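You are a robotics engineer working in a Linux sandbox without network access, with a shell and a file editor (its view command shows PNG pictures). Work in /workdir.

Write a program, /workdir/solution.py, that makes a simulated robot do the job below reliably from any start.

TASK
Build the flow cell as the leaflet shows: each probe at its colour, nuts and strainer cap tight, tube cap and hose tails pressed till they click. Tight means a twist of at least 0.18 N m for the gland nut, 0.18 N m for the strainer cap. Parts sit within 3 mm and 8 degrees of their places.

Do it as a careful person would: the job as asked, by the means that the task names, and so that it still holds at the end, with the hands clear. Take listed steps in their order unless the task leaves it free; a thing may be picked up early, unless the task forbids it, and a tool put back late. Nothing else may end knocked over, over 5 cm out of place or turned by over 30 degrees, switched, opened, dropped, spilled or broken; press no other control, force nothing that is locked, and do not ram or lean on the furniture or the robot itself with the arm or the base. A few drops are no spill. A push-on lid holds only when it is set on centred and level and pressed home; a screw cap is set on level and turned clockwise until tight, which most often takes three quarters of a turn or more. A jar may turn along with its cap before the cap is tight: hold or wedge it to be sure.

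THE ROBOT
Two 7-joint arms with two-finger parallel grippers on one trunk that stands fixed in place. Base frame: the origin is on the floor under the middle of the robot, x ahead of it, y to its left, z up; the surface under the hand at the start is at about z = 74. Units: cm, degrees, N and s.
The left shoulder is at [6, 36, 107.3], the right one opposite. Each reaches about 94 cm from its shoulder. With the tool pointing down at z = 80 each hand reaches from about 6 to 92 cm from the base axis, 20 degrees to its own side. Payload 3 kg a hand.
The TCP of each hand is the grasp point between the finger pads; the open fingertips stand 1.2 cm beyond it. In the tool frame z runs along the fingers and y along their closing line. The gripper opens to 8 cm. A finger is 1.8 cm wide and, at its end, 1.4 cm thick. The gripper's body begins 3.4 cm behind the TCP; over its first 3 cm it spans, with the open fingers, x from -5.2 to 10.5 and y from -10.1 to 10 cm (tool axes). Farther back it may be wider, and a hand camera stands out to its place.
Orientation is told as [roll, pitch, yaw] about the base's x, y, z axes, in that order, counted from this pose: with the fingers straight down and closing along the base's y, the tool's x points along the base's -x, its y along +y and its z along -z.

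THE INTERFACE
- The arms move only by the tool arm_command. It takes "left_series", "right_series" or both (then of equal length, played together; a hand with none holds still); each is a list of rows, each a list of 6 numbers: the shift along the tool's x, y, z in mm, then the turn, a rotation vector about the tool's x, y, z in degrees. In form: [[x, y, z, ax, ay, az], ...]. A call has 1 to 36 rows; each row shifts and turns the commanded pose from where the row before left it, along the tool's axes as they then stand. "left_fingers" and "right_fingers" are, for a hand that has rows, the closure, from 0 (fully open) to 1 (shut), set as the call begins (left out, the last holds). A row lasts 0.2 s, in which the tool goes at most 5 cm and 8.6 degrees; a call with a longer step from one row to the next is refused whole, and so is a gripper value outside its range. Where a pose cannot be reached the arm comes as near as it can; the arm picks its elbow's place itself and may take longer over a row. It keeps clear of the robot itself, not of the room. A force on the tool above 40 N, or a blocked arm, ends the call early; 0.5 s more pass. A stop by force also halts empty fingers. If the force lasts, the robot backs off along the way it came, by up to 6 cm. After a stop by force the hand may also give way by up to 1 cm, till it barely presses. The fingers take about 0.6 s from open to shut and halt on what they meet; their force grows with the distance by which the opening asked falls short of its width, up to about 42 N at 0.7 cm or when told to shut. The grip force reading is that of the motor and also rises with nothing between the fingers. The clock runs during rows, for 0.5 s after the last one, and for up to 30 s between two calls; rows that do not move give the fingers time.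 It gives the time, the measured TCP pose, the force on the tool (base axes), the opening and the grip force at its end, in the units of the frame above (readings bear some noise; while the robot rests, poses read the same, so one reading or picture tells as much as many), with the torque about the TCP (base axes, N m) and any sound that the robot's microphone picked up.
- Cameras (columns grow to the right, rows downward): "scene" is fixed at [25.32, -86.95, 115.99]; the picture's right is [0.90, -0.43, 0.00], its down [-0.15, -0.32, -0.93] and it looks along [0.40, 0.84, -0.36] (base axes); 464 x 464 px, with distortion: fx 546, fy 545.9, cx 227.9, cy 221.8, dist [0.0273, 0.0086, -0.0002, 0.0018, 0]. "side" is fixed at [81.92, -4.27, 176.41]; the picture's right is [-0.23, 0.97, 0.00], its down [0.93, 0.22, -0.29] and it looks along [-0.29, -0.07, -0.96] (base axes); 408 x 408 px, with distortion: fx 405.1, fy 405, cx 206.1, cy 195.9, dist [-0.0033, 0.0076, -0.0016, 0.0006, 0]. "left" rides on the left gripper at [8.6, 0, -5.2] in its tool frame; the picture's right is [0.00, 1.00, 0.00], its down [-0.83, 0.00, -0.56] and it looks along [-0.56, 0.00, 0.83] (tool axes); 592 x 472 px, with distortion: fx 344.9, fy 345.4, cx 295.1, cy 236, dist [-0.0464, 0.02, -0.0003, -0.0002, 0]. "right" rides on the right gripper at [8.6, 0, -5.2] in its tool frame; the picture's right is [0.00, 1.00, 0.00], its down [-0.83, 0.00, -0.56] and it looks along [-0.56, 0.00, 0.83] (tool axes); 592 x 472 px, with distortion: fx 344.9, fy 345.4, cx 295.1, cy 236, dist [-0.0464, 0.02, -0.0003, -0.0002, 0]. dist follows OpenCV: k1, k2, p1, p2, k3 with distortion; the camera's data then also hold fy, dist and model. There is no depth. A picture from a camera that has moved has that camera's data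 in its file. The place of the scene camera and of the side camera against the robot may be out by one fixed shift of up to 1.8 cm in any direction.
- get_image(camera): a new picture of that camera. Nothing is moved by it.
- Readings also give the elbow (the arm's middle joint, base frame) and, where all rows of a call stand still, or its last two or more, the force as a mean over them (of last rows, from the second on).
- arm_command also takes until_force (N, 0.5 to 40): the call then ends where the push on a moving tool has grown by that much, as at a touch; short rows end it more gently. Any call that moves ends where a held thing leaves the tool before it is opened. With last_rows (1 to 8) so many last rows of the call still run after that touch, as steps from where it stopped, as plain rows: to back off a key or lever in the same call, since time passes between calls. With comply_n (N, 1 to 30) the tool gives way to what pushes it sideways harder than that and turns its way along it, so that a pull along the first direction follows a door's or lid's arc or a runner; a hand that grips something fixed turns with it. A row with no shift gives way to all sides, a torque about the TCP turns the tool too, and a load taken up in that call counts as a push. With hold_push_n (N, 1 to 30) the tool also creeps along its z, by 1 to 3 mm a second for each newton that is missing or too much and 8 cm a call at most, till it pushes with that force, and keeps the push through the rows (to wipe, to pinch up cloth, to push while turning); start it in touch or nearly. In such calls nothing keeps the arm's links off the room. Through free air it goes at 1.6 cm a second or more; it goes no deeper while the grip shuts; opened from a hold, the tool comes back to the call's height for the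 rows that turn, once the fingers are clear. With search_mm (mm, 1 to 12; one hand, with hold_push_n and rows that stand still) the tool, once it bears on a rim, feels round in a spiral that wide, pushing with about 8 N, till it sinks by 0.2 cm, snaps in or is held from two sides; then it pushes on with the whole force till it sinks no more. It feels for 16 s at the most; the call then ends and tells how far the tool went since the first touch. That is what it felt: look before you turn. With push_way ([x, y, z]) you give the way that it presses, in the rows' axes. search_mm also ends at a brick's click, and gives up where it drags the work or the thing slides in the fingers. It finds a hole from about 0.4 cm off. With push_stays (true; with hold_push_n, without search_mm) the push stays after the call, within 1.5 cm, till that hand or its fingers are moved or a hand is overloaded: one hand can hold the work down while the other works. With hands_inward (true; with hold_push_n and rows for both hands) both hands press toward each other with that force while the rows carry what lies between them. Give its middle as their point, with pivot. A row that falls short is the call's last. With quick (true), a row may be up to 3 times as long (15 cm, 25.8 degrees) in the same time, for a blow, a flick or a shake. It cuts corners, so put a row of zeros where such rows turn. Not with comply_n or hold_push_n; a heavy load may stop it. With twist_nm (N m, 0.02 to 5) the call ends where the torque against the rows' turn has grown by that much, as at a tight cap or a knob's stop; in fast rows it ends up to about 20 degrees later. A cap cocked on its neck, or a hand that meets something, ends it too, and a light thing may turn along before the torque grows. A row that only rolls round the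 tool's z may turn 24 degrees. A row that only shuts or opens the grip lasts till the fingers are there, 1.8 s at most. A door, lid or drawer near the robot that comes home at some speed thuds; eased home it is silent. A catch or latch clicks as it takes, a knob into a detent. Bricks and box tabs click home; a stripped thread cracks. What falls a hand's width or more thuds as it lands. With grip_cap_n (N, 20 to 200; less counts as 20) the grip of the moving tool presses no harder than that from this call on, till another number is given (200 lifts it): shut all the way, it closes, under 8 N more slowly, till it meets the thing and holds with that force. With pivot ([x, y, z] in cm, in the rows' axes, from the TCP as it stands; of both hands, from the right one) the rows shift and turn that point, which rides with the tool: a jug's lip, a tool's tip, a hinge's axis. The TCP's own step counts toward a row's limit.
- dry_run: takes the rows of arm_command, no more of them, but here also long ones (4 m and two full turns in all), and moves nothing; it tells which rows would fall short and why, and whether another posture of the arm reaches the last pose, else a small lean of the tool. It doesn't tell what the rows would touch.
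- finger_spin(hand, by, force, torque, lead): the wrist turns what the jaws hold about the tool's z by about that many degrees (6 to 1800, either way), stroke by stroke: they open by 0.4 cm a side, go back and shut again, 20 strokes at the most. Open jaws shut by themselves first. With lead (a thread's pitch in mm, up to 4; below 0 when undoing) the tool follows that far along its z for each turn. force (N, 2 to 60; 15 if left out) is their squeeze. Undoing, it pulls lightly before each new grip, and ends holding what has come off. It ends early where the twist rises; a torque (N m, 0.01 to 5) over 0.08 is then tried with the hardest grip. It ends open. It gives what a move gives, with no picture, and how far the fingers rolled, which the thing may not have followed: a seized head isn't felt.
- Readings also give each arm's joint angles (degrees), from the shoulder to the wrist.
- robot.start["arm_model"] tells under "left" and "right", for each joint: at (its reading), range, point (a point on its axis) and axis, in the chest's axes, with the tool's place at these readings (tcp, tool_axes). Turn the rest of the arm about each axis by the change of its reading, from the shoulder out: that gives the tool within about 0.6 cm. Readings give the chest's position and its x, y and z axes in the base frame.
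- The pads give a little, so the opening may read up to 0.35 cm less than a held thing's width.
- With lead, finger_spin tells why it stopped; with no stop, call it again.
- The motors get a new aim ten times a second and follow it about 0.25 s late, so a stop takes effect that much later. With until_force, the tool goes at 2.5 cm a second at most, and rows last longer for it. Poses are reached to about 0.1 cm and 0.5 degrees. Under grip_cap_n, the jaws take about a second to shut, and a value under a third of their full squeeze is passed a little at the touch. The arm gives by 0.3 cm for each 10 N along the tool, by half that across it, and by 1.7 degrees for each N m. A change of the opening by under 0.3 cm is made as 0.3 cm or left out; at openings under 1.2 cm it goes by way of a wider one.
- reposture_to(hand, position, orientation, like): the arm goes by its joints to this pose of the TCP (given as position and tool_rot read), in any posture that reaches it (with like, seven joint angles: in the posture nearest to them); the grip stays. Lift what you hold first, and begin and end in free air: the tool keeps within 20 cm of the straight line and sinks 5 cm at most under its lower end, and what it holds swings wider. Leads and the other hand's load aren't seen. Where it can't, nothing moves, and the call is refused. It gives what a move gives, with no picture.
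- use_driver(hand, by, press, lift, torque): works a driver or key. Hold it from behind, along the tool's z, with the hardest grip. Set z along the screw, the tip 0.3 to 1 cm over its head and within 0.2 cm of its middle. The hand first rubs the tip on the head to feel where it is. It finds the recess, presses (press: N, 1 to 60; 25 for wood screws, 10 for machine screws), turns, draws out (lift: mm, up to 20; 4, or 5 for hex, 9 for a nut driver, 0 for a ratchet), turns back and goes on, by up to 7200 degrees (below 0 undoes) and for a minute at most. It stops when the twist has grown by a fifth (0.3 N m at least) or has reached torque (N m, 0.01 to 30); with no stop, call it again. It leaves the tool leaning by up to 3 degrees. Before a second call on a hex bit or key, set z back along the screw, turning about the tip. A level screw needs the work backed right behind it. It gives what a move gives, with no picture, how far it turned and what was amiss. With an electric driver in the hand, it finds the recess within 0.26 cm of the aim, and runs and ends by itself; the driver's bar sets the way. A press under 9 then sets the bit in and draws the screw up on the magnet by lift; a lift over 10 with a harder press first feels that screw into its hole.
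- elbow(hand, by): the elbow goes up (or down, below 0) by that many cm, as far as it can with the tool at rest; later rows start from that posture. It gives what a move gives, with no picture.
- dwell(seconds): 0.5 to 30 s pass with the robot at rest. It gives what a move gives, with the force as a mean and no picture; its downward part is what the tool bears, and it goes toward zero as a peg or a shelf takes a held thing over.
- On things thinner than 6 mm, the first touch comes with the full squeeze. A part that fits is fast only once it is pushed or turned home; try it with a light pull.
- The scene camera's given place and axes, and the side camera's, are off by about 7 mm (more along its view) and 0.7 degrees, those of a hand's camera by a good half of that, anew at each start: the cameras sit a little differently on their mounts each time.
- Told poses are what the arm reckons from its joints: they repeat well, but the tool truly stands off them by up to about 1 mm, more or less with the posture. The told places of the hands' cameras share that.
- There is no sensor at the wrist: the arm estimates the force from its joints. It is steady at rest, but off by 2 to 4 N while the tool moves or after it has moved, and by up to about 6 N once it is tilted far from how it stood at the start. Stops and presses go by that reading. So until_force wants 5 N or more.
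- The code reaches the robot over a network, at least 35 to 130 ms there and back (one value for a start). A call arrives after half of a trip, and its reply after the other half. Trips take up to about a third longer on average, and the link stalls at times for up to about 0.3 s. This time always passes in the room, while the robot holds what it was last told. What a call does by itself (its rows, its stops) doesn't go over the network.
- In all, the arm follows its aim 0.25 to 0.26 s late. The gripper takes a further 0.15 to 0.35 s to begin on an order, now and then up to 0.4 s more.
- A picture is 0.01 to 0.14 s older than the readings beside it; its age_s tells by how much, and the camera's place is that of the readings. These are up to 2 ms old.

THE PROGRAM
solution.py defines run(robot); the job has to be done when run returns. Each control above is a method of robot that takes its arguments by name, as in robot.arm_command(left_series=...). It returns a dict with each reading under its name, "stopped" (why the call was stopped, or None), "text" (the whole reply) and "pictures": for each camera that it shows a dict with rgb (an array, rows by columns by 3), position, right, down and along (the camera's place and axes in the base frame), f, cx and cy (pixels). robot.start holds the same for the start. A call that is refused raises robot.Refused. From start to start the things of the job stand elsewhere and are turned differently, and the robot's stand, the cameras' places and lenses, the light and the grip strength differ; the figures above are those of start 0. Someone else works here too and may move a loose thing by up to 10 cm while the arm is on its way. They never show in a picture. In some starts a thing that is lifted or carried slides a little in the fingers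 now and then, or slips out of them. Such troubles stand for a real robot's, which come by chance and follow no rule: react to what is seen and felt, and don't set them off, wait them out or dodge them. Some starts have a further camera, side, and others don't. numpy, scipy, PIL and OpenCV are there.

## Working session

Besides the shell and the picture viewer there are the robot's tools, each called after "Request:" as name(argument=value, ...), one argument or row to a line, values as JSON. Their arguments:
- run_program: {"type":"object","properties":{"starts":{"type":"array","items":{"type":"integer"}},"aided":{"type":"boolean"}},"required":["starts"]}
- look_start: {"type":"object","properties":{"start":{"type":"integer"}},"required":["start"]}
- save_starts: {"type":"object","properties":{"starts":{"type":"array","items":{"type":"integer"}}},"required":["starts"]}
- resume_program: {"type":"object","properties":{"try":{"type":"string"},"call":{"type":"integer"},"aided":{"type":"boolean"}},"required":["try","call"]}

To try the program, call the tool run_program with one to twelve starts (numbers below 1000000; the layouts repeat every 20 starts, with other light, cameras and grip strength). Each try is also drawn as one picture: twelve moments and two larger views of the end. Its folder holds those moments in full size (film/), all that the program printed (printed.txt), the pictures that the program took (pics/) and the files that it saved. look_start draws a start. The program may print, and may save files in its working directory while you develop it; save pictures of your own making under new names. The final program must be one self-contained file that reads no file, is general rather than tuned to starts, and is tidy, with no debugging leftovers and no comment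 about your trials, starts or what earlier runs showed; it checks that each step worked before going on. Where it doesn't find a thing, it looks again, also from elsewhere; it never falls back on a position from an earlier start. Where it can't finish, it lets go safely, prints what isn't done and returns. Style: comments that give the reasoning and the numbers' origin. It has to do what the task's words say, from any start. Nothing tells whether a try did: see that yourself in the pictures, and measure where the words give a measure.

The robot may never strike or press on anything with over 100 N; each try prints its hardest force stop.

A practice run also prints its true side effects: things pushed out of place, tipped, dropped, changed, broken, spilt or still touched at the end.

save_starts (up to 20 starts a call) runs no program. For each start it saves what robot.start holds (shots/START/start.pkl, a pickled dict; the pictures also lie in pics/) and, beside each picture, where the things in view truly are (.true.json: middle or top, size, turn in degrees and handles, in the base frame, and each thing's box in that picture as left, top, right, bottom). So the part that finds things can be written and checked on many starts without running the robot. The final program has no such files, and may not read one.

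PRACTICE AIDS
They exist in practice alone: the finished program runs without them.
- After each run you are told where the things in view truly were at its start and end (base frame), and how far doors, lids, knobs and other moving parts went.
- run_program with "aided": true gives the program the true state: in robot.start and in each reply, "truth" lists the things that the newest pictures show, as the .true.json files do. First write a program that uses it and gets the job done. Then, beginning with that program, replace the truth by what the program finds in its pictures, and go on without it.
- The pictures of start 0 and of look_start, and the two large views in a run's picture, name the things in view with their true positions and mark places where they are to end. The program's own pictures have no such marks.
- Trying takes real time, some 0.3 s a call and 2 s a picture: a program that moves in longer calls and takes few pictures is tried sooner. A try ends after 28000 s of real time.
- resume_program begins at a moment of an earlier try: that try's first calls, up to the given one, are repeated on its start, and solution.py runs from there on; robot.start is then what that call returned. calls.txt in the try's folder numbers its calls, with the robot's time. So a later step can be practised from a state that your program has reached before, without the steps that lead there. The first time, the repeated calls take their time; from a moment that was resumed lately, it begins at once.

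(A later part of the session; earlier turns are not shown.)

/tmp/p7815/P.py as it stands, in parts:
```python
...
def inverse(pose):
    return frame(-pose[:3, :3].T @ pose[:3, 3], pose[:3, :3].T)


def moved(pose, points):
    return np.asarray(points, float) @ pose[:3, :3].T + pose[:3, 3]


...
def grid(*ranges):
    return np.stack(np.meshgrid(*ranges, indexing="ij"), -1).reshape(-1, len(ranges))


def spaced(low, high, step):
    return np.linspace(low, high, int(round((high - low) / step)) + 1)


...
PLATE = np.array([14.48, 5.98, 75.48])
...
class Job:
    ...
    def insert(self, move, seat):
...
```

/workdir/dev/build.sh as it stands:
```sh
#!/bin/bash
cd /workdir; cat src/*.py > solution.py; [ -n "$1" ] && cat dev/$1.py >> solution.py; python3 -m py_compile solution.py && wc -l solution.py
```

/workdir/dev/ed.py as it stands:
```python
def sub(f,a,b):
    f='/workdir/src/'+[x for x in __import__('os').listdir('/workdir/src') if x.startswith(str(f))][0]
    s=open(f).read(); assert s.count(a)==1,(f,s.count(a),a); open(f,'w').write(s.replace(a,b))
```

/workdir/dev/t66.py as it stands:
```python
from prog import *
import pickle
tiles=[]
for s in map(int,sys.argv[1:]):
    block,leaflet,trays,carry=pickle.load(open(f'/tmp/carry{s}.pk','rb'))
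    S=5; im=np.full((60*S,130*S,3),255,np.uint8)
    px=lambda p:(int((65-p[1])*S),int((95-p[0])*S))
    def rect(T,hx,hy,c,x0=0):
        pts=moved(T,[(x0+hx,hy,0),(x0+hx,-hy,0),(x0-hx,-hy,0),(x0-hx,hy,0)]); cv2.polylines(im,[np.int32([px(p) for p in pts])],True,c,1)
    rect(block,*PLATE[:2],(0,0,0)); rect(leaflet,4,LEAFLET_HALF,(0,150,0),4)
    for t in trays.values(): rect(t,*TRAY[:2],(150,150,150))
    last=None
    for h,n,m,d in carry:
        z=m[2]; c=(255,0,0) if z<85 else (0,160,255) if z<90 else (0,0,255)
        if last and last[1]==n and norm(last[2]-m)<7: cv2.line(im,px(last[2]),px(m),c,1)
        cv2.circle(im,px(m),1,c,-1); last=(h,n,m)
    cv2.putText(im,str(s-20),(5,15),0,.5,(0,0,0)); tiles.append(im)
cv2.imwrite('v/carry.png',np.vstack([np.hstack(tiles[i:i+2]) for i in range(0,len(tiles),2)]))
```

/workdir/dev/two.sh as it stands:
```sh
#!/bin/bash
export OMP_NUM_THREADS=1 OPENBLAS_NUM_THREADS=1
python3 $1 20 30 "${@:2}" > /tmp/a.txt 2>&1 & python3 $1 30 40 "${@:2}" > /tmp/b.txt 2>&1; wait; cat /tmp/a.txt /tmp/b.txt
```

View /workdir/v/carry.png

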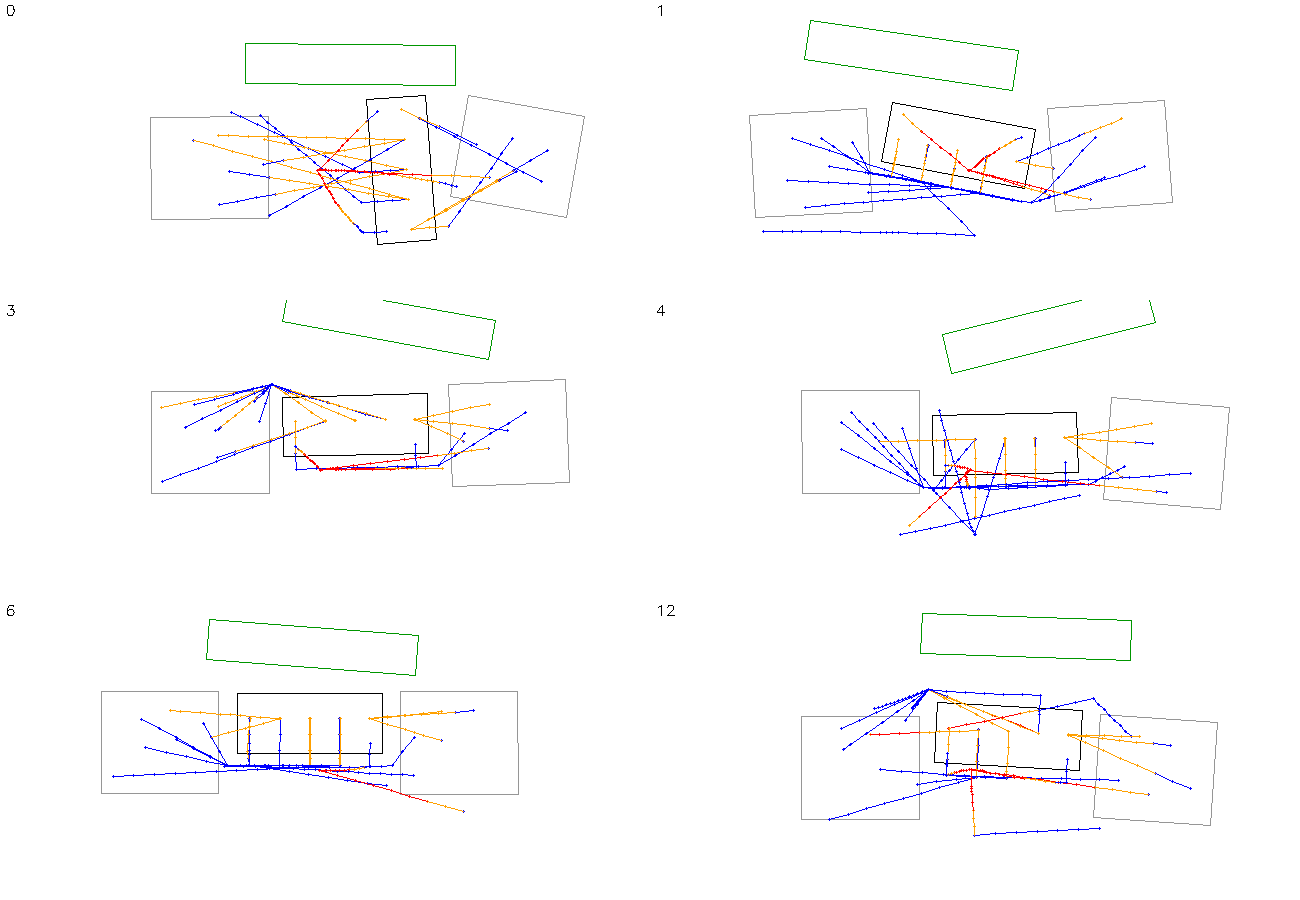

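```bash
cd /workdir; python3 - <<'E'
import sys
sys.path.insert(0,'dev')
from ed import sub
sub(70,"""            harmful = ((abs(moved(inverse(bench.block), points)[:, :2]) < PLATE[:2] + 1).all(1)
                       | (moved(inverse(bench.leaflet), points)[:, 0] > -7) | (points[:, 0] < 48))
            return len(points) + 5 * harmful.sum() + 5 * len(route)
""","""            on_block = (abs(moved(inverse(bench.block), points)[:, :2]) < PLATE[:2] + 1).all(1)
            harmful = on_block | (points[:, 0] < HANDY[0]) | (points[:, 0] > HANDY[1])
            return len(points) + 5 * harmful.sum() + 5 * len(route)
""")
sub(70,"spots = grid(spaced(48, 72, 3),","spots = grid(spaced(*HANDY, 3),")
sub(70,"""MEETING = np""","""HANDY = 48, 72     # this strip of the bench is well away from its front edge and from the leaflet
MEETING = np""")
E
time dev/two.sh dev/mock.py 0.1 3 | cut -c1-330; python3 dev/t66.py 23 32 33 38 39 27
```

```text
0 OK sim 848s cpu 40s pics 129 msgs 3 {'slide': 2, 'slip:yellow probe': 1} The flow cell is built.
1 OK sim 848s cpu 57s pics 136 msgs 5 {'slide': 2, 'moved:nut': 1, 'touch': 4, 'moved:sight tube': 1, 'moved:hose tail': 3} The flow cell is built.
2 BAD ['the screen at the strainer port', 'the strainer cap at the strainer port', 'the sight tube at the sight port', 'the float at the sight port', 'the tube cap at the sight port', 'the hose tail at the in port', 'the hose tail at the out port'] 0 [1021, 1021, 1021] sim 587s cpu 29s pics 83 msgs 50 {'moved:seal': 1, 'moved:re
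   1x At the seal at probe port 1: the fingers shut to 0.0 cm, but the seal is 1.7 wide
   1x At the red probe at probe port 3: the fingers shut to 0.0 cm, but the red probe is 1.5 wide
   1x At the nut at probe port 3: the nut slipped out of the left hand
   1x At the screen at the strainer port: the hand met something on its way down to the screen
   44x At the screen at the strainer port: the right hand was stopped on its way (blocked)
   1x Stopping: the screen at the strainer port could not be finished.
   1x Parking: the right hand was stopped on its way (blocked)
3 OK sim 786s cpu 26s pics 115 msgs 1 {'slide': 2, 'moved:blue probe': 1, 'touch': 1} The flow cell is built.
4 OK sim 861s cpu 52s pics 130 msgs 2 {'slide': 1, 'slip:hose tail': 1} The flow cell is built.
5 OK sim 847s cpu 36s pics 133 msgs 4 {'moved:hose tail': 2, 'touch': 1, 'slip:hose tail': 1} The flow cell is built.
6 OK sim 815s cpu 34s pics 127 msgs 4 {'slip:seal': 1, 'slide': 1, 'moved:strainer cap': 1} The flow cell is built.
7 OK sim 682s cpu 24s pics 105 msgs 0 {'slide': 1, 'moved:strainer cap': 1} The flow cell is built.
8 OK sim 810s cpu 29s pics 127 msgs 4 {'moved:blue probe': 1, 'touch': 1, 'slip:nut': 2} The flow cell is built.
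9 OK sim 732s cpu 21s pics 111 msgs 1 {'slide': 1} The flow cell is built.
10 OK sim 743s cpu 27s pics 120 msgs 4 {'moved:red probe': 1, 'touch': 1} The flow cell is built.
11 OK sim 887s cpu 39s pics 139 msgs 5 {'moved:yellow probe': 1, 'touch': 1, 'slip:screen': 1, 'moved:strainer cap': 1, 'moved:hose tail': 1} The flow cell is built.
12 OK sim 1046s cpu 125s pics 159 msgs 8 {'moved:seal': 1, 'moved:yellow probe': 1, 'CARRYCLOSE left seal 0.57 [67. 12. 83.] step0.8': 1, 'slide': 4, 'slip:nut': 2, 'slip:screen': 1, 'moved:strainer cap': 1, 'moved:hose tail': 1, 'moved:sight tube': 1} The flow cell is built.
13 OK sim 790s cpu 25s pics 124 msgs 4 {'slide': 2, 'moved:red probe': 1, 'touch': 1} The flow cell is built.
14 OK sim 801s cpu 37s pics 124 msgs 3 {'slide': 1, 'moved:hose tail': 2} The flow cell is built.
15 OK sim 801s cpu 54s pics 125 msgs 3 {'moved:nut': 2, 'touch': 1, 'slip:nut': 1, 'slide': 1} The flow cell is built.
16 OK sim 901s cpu 87s pics 148 msgs 5 {'moved:yellow probe': 1, 'HIT left[68. 26. 82.]': 1, 'moved:red probe': 1, 'touch': 1, 'slip:float': 1, 'slip:hose tail': 1} The flow cell is built.
17 OK sim 829s cpu 39s pics 136 msgs 5 {'moved:yellow probe': 2, 'HIT left[69. 13. 82.]': 1, 'slide': 2, 'slip:nut': 1, 'slip:hose tail': 1} The flow cell is built.
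18 OK sim 755s cpu 24s pics 111 msgs 0 {'slide': 1, 'moved:nut': 1} The flow cell is built.
19 OK sim 818s cpu 39s pics 125 msgs 4 {'moved:blue probe': 1, 'moved:seal': 1, 'slide': 2, 'moved:sight tube': 1, 'moved:tube cap': 1} The flow cell is built.
real	8m15.871s
user	12m51.999s
sys	0m57.681s
```

View /workdir/v/carry.png

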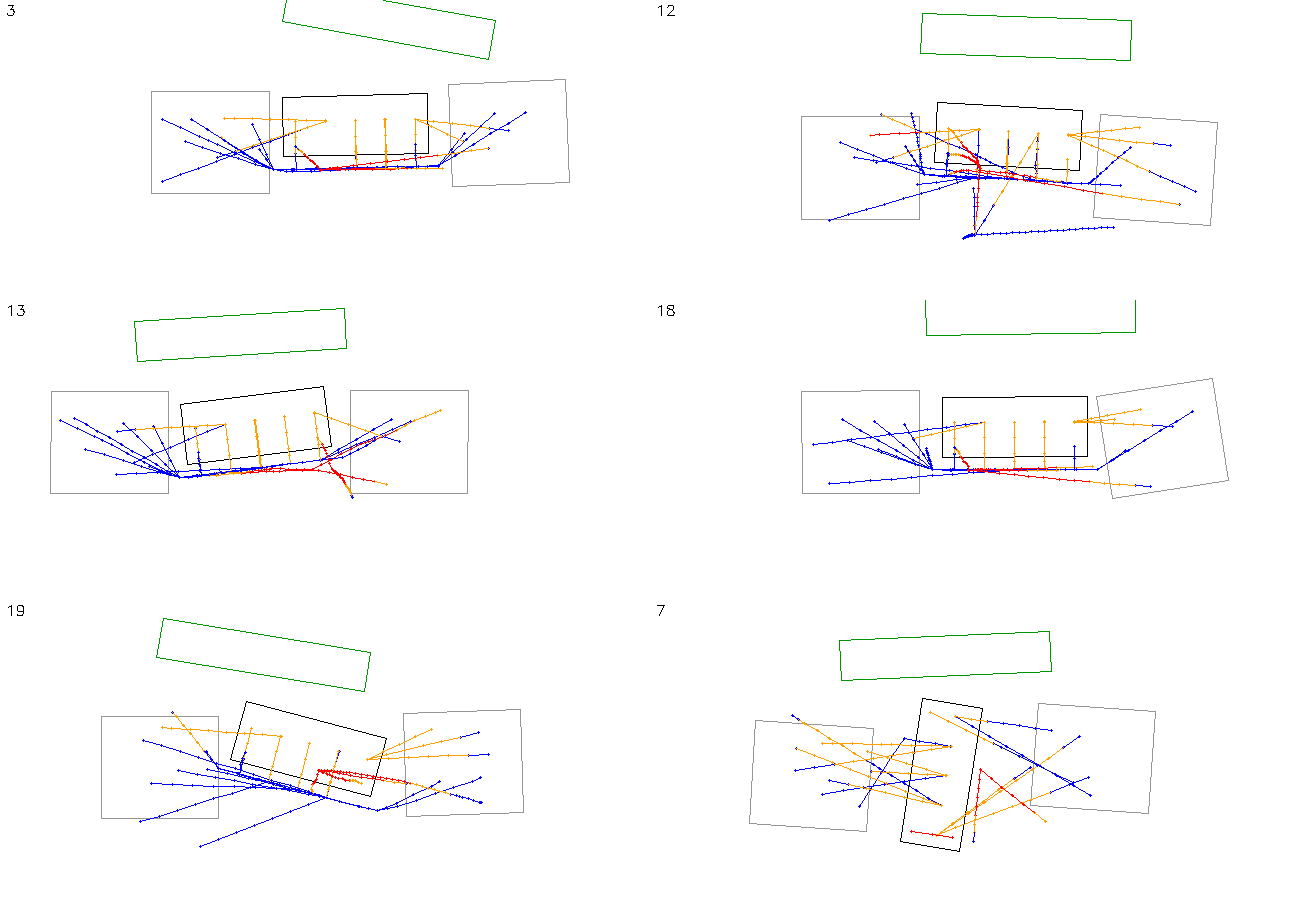

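```bash
cd /workdir; cat src/20_view.py src/45_close.py
```

```text
# ------------------------------------------------------ pictures and edges

# An edge is looked for in a weighted sum of the channels, its "mark". The colours' weights
# add up to zero, so they are blind to shadows and to grey things.
MARKS = {
    "light": np.ones(3) / 3, "dark": -np.ones(3) / 3, "either": np.ones(3) / 3,
    "orange": unit((0.79, -0.22, -0.57)), "red": unit((0.82, -0.41, -0.41)),
    "yellow": unit((0.55, 0.25, -0.80)), "brass": unit((0.63, 0.13, -0.76)),
    "green": unit((-0.62, 0.77, -0.15)), "blue": unit((-0.62, -0.15, 0.77)),
    "purple": unit((-0.09, -0.66, 0.75)), "cyan": unit((-0.78, 0.18, 0.60)),
}
# An edge that may be either lighter or darker is found by chance more often.
WORTH = {"either": 0.4}
# The usual strength of each colour, as a share of the brightness.
SATURATION = {"orange": 0.95, "red": 1.0, "yellow": 0.84, "brass": 0.66, "green": 0.54,
              "blue": 0.8, "purple": 0.5, "cyan": 0.12}
# The hand camera in the tool frame, as told; Arm.mount holds the true place.
TOLD_MOUNT = frame((8.656, 0, -5.237), np.array(
    [[0, 1, 0], [-0.82694, 0, -0.56230], [-0.56230, 0, 0.82694]]).T)
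# Corners of a finger in the tool frame; y counts from the pad's face.
FINGER_HULL = np.array([(x, y, z) for x in (-1.0, 1.0) for y, z in (
    (0.0, 1.1), (1.45, 1.1), (0.0, -0.9), (1.2, -3.4), (3.0, -3.4))])


class View:
    """One picture of a hand camera, with the lens and the colour cast taken out."""

    def __init__(self, picture, mount, gap, offset=0.0):
        self.focal = np.array([picture["f"], picture["fy"]], np.float32)
        self.centre = np.array([picture["cx"], picture["cy"]], np.float32)
        lens = np.array([[picture["f"], 0, picture["cx"]],
                         [0, picture["fy"], picture["cy"]], [0, 0, 1]])
        self.size = picture["rgb"].shape[1::-1]
        maps = cv2.initUndistortRectifyMap(
            lens, np.array(picture["dist"]), None, lens, self.size, cv2.CV_32FC1)
        rgb = cv2.remap(picture["rgb"].astype(np.float32), *maps, cv2.INTER_CUBIC,
                        borderMode=cv2.BORDER_REPLICATE)
        # Most of any picture is grey bench, so its median colour is the cast.
        coarse = cv2.resize(rgb, None, fx=0.125, fy=0.125, interpolation=cv2.INTER_AREA) + 1
        coarse = coarse[coarse.mean(2) >= np.median(coarse.mean(2))]
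        self.rgb = rgb / np.median(coarse / coarse.mean(1, keepdims=True), axis=0)
        self.soft = cv2.GaussianBlur(self.rgb, (0, 0), 0.7)
        self.light = cv2.GaussianBlur(self.rgb.mean(2), (0, 0), 3)
        self.grain = np.diff(self.soft[::7], axis=1).reshape(-1, 3)
        axes = np.column_stack([picture["right"], picture["down"], picture["along"]])
        told = frame(np.add(picture["position"], offset), Rotation.from_matrix(axes).as_matrix())
        self.tool, self.gap, self.slopes, self.tints = told @ inverse(TOLD_MOUNT), gap, {}, {}
        self.set_mount(mount)

    def set_mount(self, mount):
        self.mount, self.pose = mount, self.tool @ mount
        self.eye, self.to_camera = self.pose[:3, 3], inverse(self.pose)
        self.scale = 0.85 * self.focal[0] / max(self.eye[2] - TABLE, 10)   # pixels a cm, roughly
        self.free = np.zeros(self.size[::-1], np.uint8)
        self.free[4:-4, 4:-4] = 1
        for side in (1, -1):
            finger = (FINGER_HULL + Y * self.gap / 2) * (1, side, 1)
            self.paint(self.free, moved(self.tool, finger), 0)
        self.slopes.clear()

    def lens(self, in_camera):
        return in_camera[..., :2] / np.maximum(in_camera[..., 2:], 0.5) * self.focal + self.centre

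    def project(self, points):
        return self.lens(moved(self.to_camera, points))

    def paint(self, image, corners, value):
        """Fills the picture of a convex body, as far as it is before the camera."""
        hull = cv2.convexHull(np.clip(self.project(corners), -2e4, 2e4).round().astype(np.int32))
        cv2.fillConvexPoly(image, hull, value)

    def without(self, parts):
        """The same picture with these parts masked."""
        view = copy(self)
        view.free, view.slopes = self.free.copy(), {}
        for part in parts:
            self.paint(view.free, part.skin(None, 0.12), 0)
        return view

    def at_height(self, pixel, z):
        ray = self.pose[:3, :3] @ np.append((pixel - self.centre) / self.focal, 1)
        return self.eye + ray * (z - self.eye[2]) / min(ray[2], -0.05)

    @staticmethod
    def sample(image, pixels, how=cv2.INTER_LINEAR):
        flat_pixels = np.float32(pixels).reshape(-1, pixels.shape[-2], 2)
        values = cv2.remap(image, flat_pixels, None, how)
        return values.reshape(pixels.shape[:-1] + image.shape[2:])

    def sees(self, points):
        return self.sample(self.free, self.project(points), cv2.INTER_NEAREST) > 0

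    def colour(self, points):
        """The median colour at those of the points that are in view, or None."""
        points = points[self.sees(points)]
        if len(points) < 3:
            return None
        return np.median(self.sample(self.soft, self.project(points)), axis=0)

    def tinted(self, mark):
        """1 where a pixel has this colour, -1 where it has not, and 0 where glare, shade or a finger may hide it."""
        if mark not in self.tints:
            light, amount = self.soft.mean(2), self.soft @ np.float32(MARKS[mark])
            has = ((amount > 0.4 * SATURATION[mark] * (light + 6))
                   & (amount > 0.9 * np.linalg.norm(self.soft - light[..., None], axis=2)))
            self.tints[mark] = np.where(has, 1, -1 * ((self.soft.max(2) < 225) & (light > 22))).astype(np.int8)
        return np.where(self.free, self.tints[mark], self.tints[mark] > 0)

    def faint(self, mark, light):
        """The slope (levels a pixel) from which an edge counts: above shading and grain."""
        return 0.03 * SATURATION.get(mark, 1) * light + 1.5 * np.median(abs(self.grain @ MARKS[mark]))

    def slope(self, mark, blur):
        """The mark's gradient, squashed so that every clear edge has length 1, and the mask."""
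        if (mark, blur) not in self.slopes:
            self.slopes = dict(list(self.slopes.items())[-3:])     # each takes 3 MB, so few are kept
            image = cv2.GaussianBlur(self.rgb @ np.float32(MARKS[mark]), (0, 0), blur)
            slope = np.dstack(np.gradient(image)[::-1])
            size = np.sqrt((slope ** 2).sum(2) + self.faint(mark, self.light) ** 2)
            self.slopes[mark, blur] = np.float32(np.dstack([slope * (self.free / size)[..., None], self.free]))
        return self.slopes[mark, blur]

    def nearest_edges(self, pixels, normals, mark, span):
        """Offset along each normal to the best edge within span pixels, and its clearness."""
        steps = np.arange(-span - 1, span + 1.01, 0.5)
        line = pixels[:, None] + steps[:, None] * normals[:, None]
        aside = (normals[:, ::-1] * (1, -1))[:, None]
        profile = sum(self.sample(self.soft, line + k * aside) for k in (-1, 0, 1)) @ MARKS[mark] / 3
        rise, steps = profile[:, 2:] - profile[:, :-2], steps[1:-1]
        if mark == "either":
            rise = abs(rise)
        before, here, after = rise[:, :-2], rise[:, 1:-1], rise[:, 2:]
        faint = self.faint(mark, self.sample(self.light, pixels))[:, None] + 0.01
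        clear = np.where((here > before) & (here >= after) & (here > 0),
                         here ** 2 / (here ** 2 + faint ** 2), 0)
        pick = np.arange(len(pixels)), np.argmax(
            clear * np.sqrt(abs(here)) * np.exp(-0.5 * (steps[1:-1] / span) ** 2), axis=1)
        bend = np.minimum(before[pick] - 2 * here[pick] + after[pick], -1e-6)
        offset = steps[1:-1][pick[1]] + np.clip(0.25 * (before - after)[pick] / bend, -0.5, 0.5)
        return offset, clear[pick]


# An outline is a function of the eye's place in a thing's own frame. It gives a list of
# (mark, points, normals); each normal stands on the plane through the eye and the edge
# and points to the side where the mark is higher.

def edge_normals(eye, points, tangents, brighter):
    normals = unit(np.cross(tangents, points - eye))
    return normals * np.where((normals * brighter).sum(1) < 0, -1, 1)[:, None]


def straight(start, end, brighter, step=0.5):
    """Points, tangents and bright sides along a line, short of its corners."""
    start, end = np.array(start, float), np.array(end, float)
    count = max(2, int(norm(end - start) / step))
    points = start + (np.arange(count) + 1)[:, None] / (count + 1) * (end - start)
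    return points, np.tile(end - start, (count, 1)), np.tile(np.array(brighter, float), (count, 1))


def rectangle(centre, half_x, half_y, inside, step=0.5):
    """The sides of a level rectangle; inside is 1 for a bright one and -1 for a dark one."""
    sides = []
    for out, run in ((half_x * X, half_y * Y), (half_y * Y, half_x * X)):
        sides += [straight(centre + k * out - run, centre + k * out + run, -k * inside * out, step)
                  for k in (1, -1)]
    return sides


def ring(centre, radius, inside, step=0.25):
    angles = np.linspace(0, 2 * np.pi, max(12, int(2 * np.pi * radius / step)), endpoint=False)
    out = np.column_stack([np.cos(angles), np.sin(angles), 0 * angles])
    return centre + radius * out, np.cross(Z, out), -inside * out


def rims(heights, radius):
    return np.vstack([ring(height * Z, radius, 1, 0.2)[0] for height in heights])


def joined(pieces):
    return tuple(np.vstack(part) for part in zip(*pieces))


def box_entry(eye, points, low, high):
    """How far toward each point (1 = there) the sight line enters the box; inf if never."""
    way = np.where(abs(points - eye) < 1e-9, 1e-9, points - eye)
    a, b = (np.array(low) - eye) / way, (np.array(high) - eye) / way
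    entry, leave = np.minimum(a, b).max(1), np.maximum(a, b).min(1)
    return np.where(entry < leave, entry, np.inf)


def drum_entry(eye, points, low, high, radius):
    """The same for a cylinder round the z axis."""
    way = np.where(abs(points - eye) < 1e-9, 1e-9, points - eye)
    square = (way[:, :2] ** 2).sum(1)
    middle = -(way[:, :2] @ eye[:2]) / square
    half = middle ** 2 - (eye[:2] @ eye[:2] - radius ** 2) / square
    root = np.sqrt(np.maximum(half, 0))
    a, b = (low - eye[2]) / way[:, 2], (high - eye[2]) / way[:, 2]
    entry = np.maximum(middle - root, np.minimum(a, b))
    leave = np.minimum(middle + root, np.maximum(a, b))
    return np.where((entry < leave) & (leave > 0), entry, np.inf)


def traced(outline, in_camera):
    """An outline as the camera has it: (mark, points, normals in the picture)."""
    return [(mark, points, unit((normals @ in_camera[:3, :3].T)[:, :2]))
            for mark, points, normals in outline(inverse(in_camera)[:3, 3]) if len(points)]


def sweep(views, outline, pose, shifts, blur):
    """Edge agreement of a thing at each of the shifts from its pose; blur is in cm."""
    score = np.zeros(len(shifts))
    for view in views:
        in_camera = view.to_camera @ pose
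        distance = norm(view.eye - (*pose[:2, 3], max(pose[2, 3], TABLE)))
        width = np.clip(round(2 * blur * view.focal[0] / distance) / 2, 1.5, 5)
        steps = np.float32(shifts @ view.pose[:3, :3])[:, None]
        for mark, points, normals in traced(outline, in_camera):
            pixels = view.lens(np.float32(moved(in_camera, points)) + steps)
            slope = view.sample(view.slope(mark, width), pixels, cv2.INTER_NEAREST)
            agree = np.einsum("ijk,jk->ij", slope[..., :2], np.float32(normals))
            # A point in view that finds no edge counts against the place.
            agree = abs(agree) - 0.15 * slope[..., 2] if mark == "either" else agree
            score += WORTH.get(mark, 1.0) * (agree - 0.2 * slope[..., 2]).sum(1)
    return score


@dataclass
class Fit:
    values: np.ndarray
    found: float      # edge points that lie on an edge of the picture
    seen: float       # edge points that should

    @property
    def share(self):
        return self.found / max(self.seen, 1)

    @property
    def evidence(self):
        """Found points speak for a pose, missing ones against it."""
        return self.found - 0.4 * self.seen


def fit_edges(sights, start, leeway, spans):
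    """Gauss-Newton fit of outlines to edges, searching less widely in each round.

    A sight is (view, outline, pose in the camera as a function of the values, masked);
    leeway is how far each value is expected to be from its start. Two more unknowns take
    up the pixels by which blur makes bright areas grow and coloured ones shrink.
    """
    count = len(start)
    start, leeway = np.append(start, (0.0, -0.3)), np.append(leeway, (0.2, 0.2))
    values = start.copy()
    for span in spans:
        slopes, offsets, clears, worths = [], [], [], []
        for view, outline, pose_of, masked in sights:
            poses = [pose_of(values[:count] + nudge) for nudge in (0, *1e-3 * np.eye(count))]
            for mark, points, normals in traced(outline, poses[0]):
                pixels = view.lens(np.array([moved(pose, points) for pose in poses]))
                keep = view.sample(view.free, pixels[0], cv2.INTER_NEAREST) >= masked
                if not keep.any():
                    continue
                pixels, normals = pixels[:, keep], normals[keep]
                grow = np.array({"light": (1, 0), "dark": (-1, 0), "either": (0, 0)}.get(mark, (0, 1)))
                offset, clear = view.nearest_edges(
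                    pixels[0] - (grow @ values[count:]) * normals, normals, mark, span)
                slope = ((pixels[1:] - pixels[0]) * normals).sum(2).T / 1e-3
                slopes.append(np.column_stack([slope, np.tile(-grow, (len(slope), 1))]))
                offsets.append(offset)
                clears.append(clear)
                worths.append(np.full(len(clear), WORTH.get(mark, 1.0)))
        if not slopes:
            return Fit(values[:count], 0, 0)
        slope, offset, worth = np.vstack(slopes), np.hstack(offsets), np.hstack(worths)
        clear = worth * np.hstack(clears)
        step, scatter = 0 * values, max(0.5, span / 4)
        for _ in range(5):
            # Cauchy weights; neighbouring points err alike, so four count as one.
            weight = clear / (scatter ** 2 + (offset - slope @ step) ** 2) / 4
            step = np.linalg.solve(slope.T * weight @ slope + np.diag(leeway ** -2.0),
                                   slope.T @ (weight * offset) + (start - values) / leeway ** 2)
        values += step
    return Fit(values[:count], float(clear @ np.exp(-0.5 * (offset - slope @ step) ** 2)), worth.sum())


def fit_pose(views, outline, pose_of, start, leeway, spans):
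    """Fits a thing whose pose in the base frame is a function of the values."""
    return fit_edges([(view, outline, lambda v, c=view.to_camera: c @ pose_of(v), True)
                      for view in views], start, leeway, spans)


def peaks(scores, places, count, apart):
    """Indices of the best scores whose places lie apart."""
    scores, picked = np.array(scores), []
    while len(picked) < count and np.isfinite(scores.max()):
        picked.append(scores.argmax())
        scores[np.linalg.norm(places - places[picked[-1]], axis=1) < apart] = -np.inf
    return picked


def search_bench(views, outline, xs, ys, yaws):
    """The fit (x, y, yaw) of an outline somewhere within these bounds.

    A coarse pass over the whole range gives a few likely places; each is then tried finely.
    """
    def likely(xs, ys, yaws, blur, count):
        middle = np.array([np.mean(xs), np.mean(ys), 0])
        places = grid(xs, ys, [0])
        scores = np.array([sweep(views, outline, flat(*middle[:2], yaw), places - middle, blur)
                           for yaw in yaws])
        return [(*places[k, :2], yaws[scores[:, k].argmax()]) for k in peaks(scores.max(0), places, count, 2)]

    near = spaced(-1.8, 1.8, 0.15)
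    fine = [likely(x + near, y + near, yaw + spaced(-3, 3, 1), 0.14, 1)[0]
            for x, y, yaw in likely(spaced(*xs, 0.6), spaced(*ys, 0.6), spaced(*yaws, 3), 0.33, 6)]
    return max((fit_pose(views, outline, lambda v: flat(*v), place, (0.5, 0.5, 2), (4, 3, 2))
                for place in fine), key=lambda fit: fit.evidence)


def relocate(views, part, floor_at):
    """A loose part measured from close by, or None if it is no longer there."""
    kind, shifts = part.kind, grid(spaced(-1.2, 1.2, 0.1), spaced(-1.2, 1.2, 0.1), [0])
    tried = [best_shift(views, part.turned(turn(Z, heading)), shifts, 0.08)
             for heading in ((0, -10, 10, -20, 20) if part.lying else (0,))]
    leeway = (0.3, 0.3, 0.12, 4, 4) if part.lying else (0.3, 0.3, 0.05, 1, 1)
    again = refit(views, max(tried, key=first)[1], leeway, (6, 4, 3, 2))
    found = [again] if plausible(views, again) else []

    def middle_for(axis):
        return np.append(part.middle[:2], floor_at(part.middle) + (kind.length / 2 if axis[2] else kind.radius))

    # From afar, the way in which a part lies may have been mistaken.
    if part.lying or not found or overlap(views, again) < 0.9:
        found += filter(None, [best_rest(views, kind, floor_at, middle_for, rest_axes(kind))])
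    return plainest(views, found) if found else None


def refit_held(view, held):
    """A part measured in the fingers, in the tool frame; as it was, if the picture does not show it well.

    The pads leave it free only to slide and to swing in their own plane. A slide along the
    line of sight hardly shows in one picture, so it is taken to slide the way it hangs.
    """
    kind, down = held.kind, -view.tool[2, :3]
    pivot = held.at(np.clip((0.5 * Z - held.at(0)) @ held.axis, 0, kind.length))
    # The pads shade the part's sides, so edges within 0.25 of them are left out.
    narrow = copy(view)
    narrow.gap -= 0.5
    narrow.set_mount(view.mount)

    def slid(part, v):
        shift = v[0] * down + v[1] * np.cross(Y, down) + v[2] * Y
        return view.tool @ frame(pivot + shift, turn(Y, v[3])) @ frame(-pivot) @ part.pose

    def outline(eye):
        # Against the bench the white cap may be the darker of the two.
        return [("either" if kind is LID else mark, *edge) for mark, *edge in held.outline(eye)]

    def fitted(part, swing, slide):
        leeway = (0.3, 0.02, 0.02, 1) if kind.stubby else (0.3, 0.03 + 0.1 * abs(held.axis[0]), 0.02, 3)
        fit = fit_pose([narrow], outline, partial(slid, part), (slide, 0, 0, swing), leeway, (6, 4, 3, 2))
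        return part.placed(slid(part, fit.values), fit)

    def likely(part, swings, count):
        slides = spaced(-0.8, 2.0, 0.05)
        places = grid(swings, slides)
        scores = np.hstack([sweep([narrow], outline, slid(part, (0, 0, 0, swing)), -slides[:, None] * Z, 0.06)
                            for swing in swings])
        return [fitted(part, *places[k]) for k in peaks(scores, places * (0.03, 1), count, 0.4)]

    best = plainest([view], [fitted(held, 0, 0), *likely(held, [0], 2)])
    # A swing shows only faintly: it takes a bright colour to tell it, and a clearly better match.
    if kind in (SEAL, TAIL) and (agreement := overlap([view], best)) < 0.93:
        swung = [part for way in ((held, held.reversed()) if kind is TAIL else (held,))
                 for part in likely(way, spaced(-45, 45, 15 if kind.stubby else 5), 6)
                 if part.fit.share > 0.35 and overlap([view], part) > max(0.85, agreement + 0.06)]
        best = max([best, *swung], key=partial(merit, [view]))
    return best.carried(inverse(view.tool)) if best.fit.share > 0.35 and overlap([view], best) > 0.7 else held


def find_in_port(views, part, depth):
    """A part at its place in a port, or up to depth above it; None if it is not there."""
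    shifts = grid([0], [0], spaced(-0.2, depth, 0.1))
    scores = sweep(views, part.outline, part.pose, shifts, 0.08)
    fits = [refit(views, part.placed(raised(part.pose, rise)), (0.04, 0.04, 0.3, 1.5, 1.5), (6, 4, 3, 2))
            for rise in (0, shifts[scores.argmax(), 2])]
    # One that seems to be deeper than it can go is leaning away from the camera.
    fits = [fit for fit in fits if plausible(views, fit) and fit.middle[2] > part.middle[2] - 0.25]
    # A hose tail that lies across its socket has edges much like those of one that stands in it.
    fits = [fit for fit in fits if fit.kind is not TAIL or overlap(views, fit) > 0.85]
    return max(fits, key=partial(merit, views), default=None)


def refit_block(views, block, near):
    """The block fitted to its edges within 9 cm of a place on it, where the camera errs alike."""
    def outline(eye):
        (mark, points, normals), = block_outline(eye, 0.3)
        keep = np.linalg.norm(points - near, axis=1) < 9
        return [(mark, points[keep], normals[keep])]

    def pose_of(v):
        return block @ frame(near) @ flat(*v) @ frame(-np.array(near))

    fit = fit_pose(views, outline, pose_of, np.zeros(3), (0.3, 0.3, 0.4), (10, 6, 4, 3, 2))
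    return pose_of(fit.values), fit
```

```bash
cd /workdir; cp -r src src_021; dev/build.sh hook; df -h /workdir | tail -1; du -sh runs
```

```text
2503 solution.py
/dev/vda        252G  6.2G   75G   8% /
4.2G	runs
```

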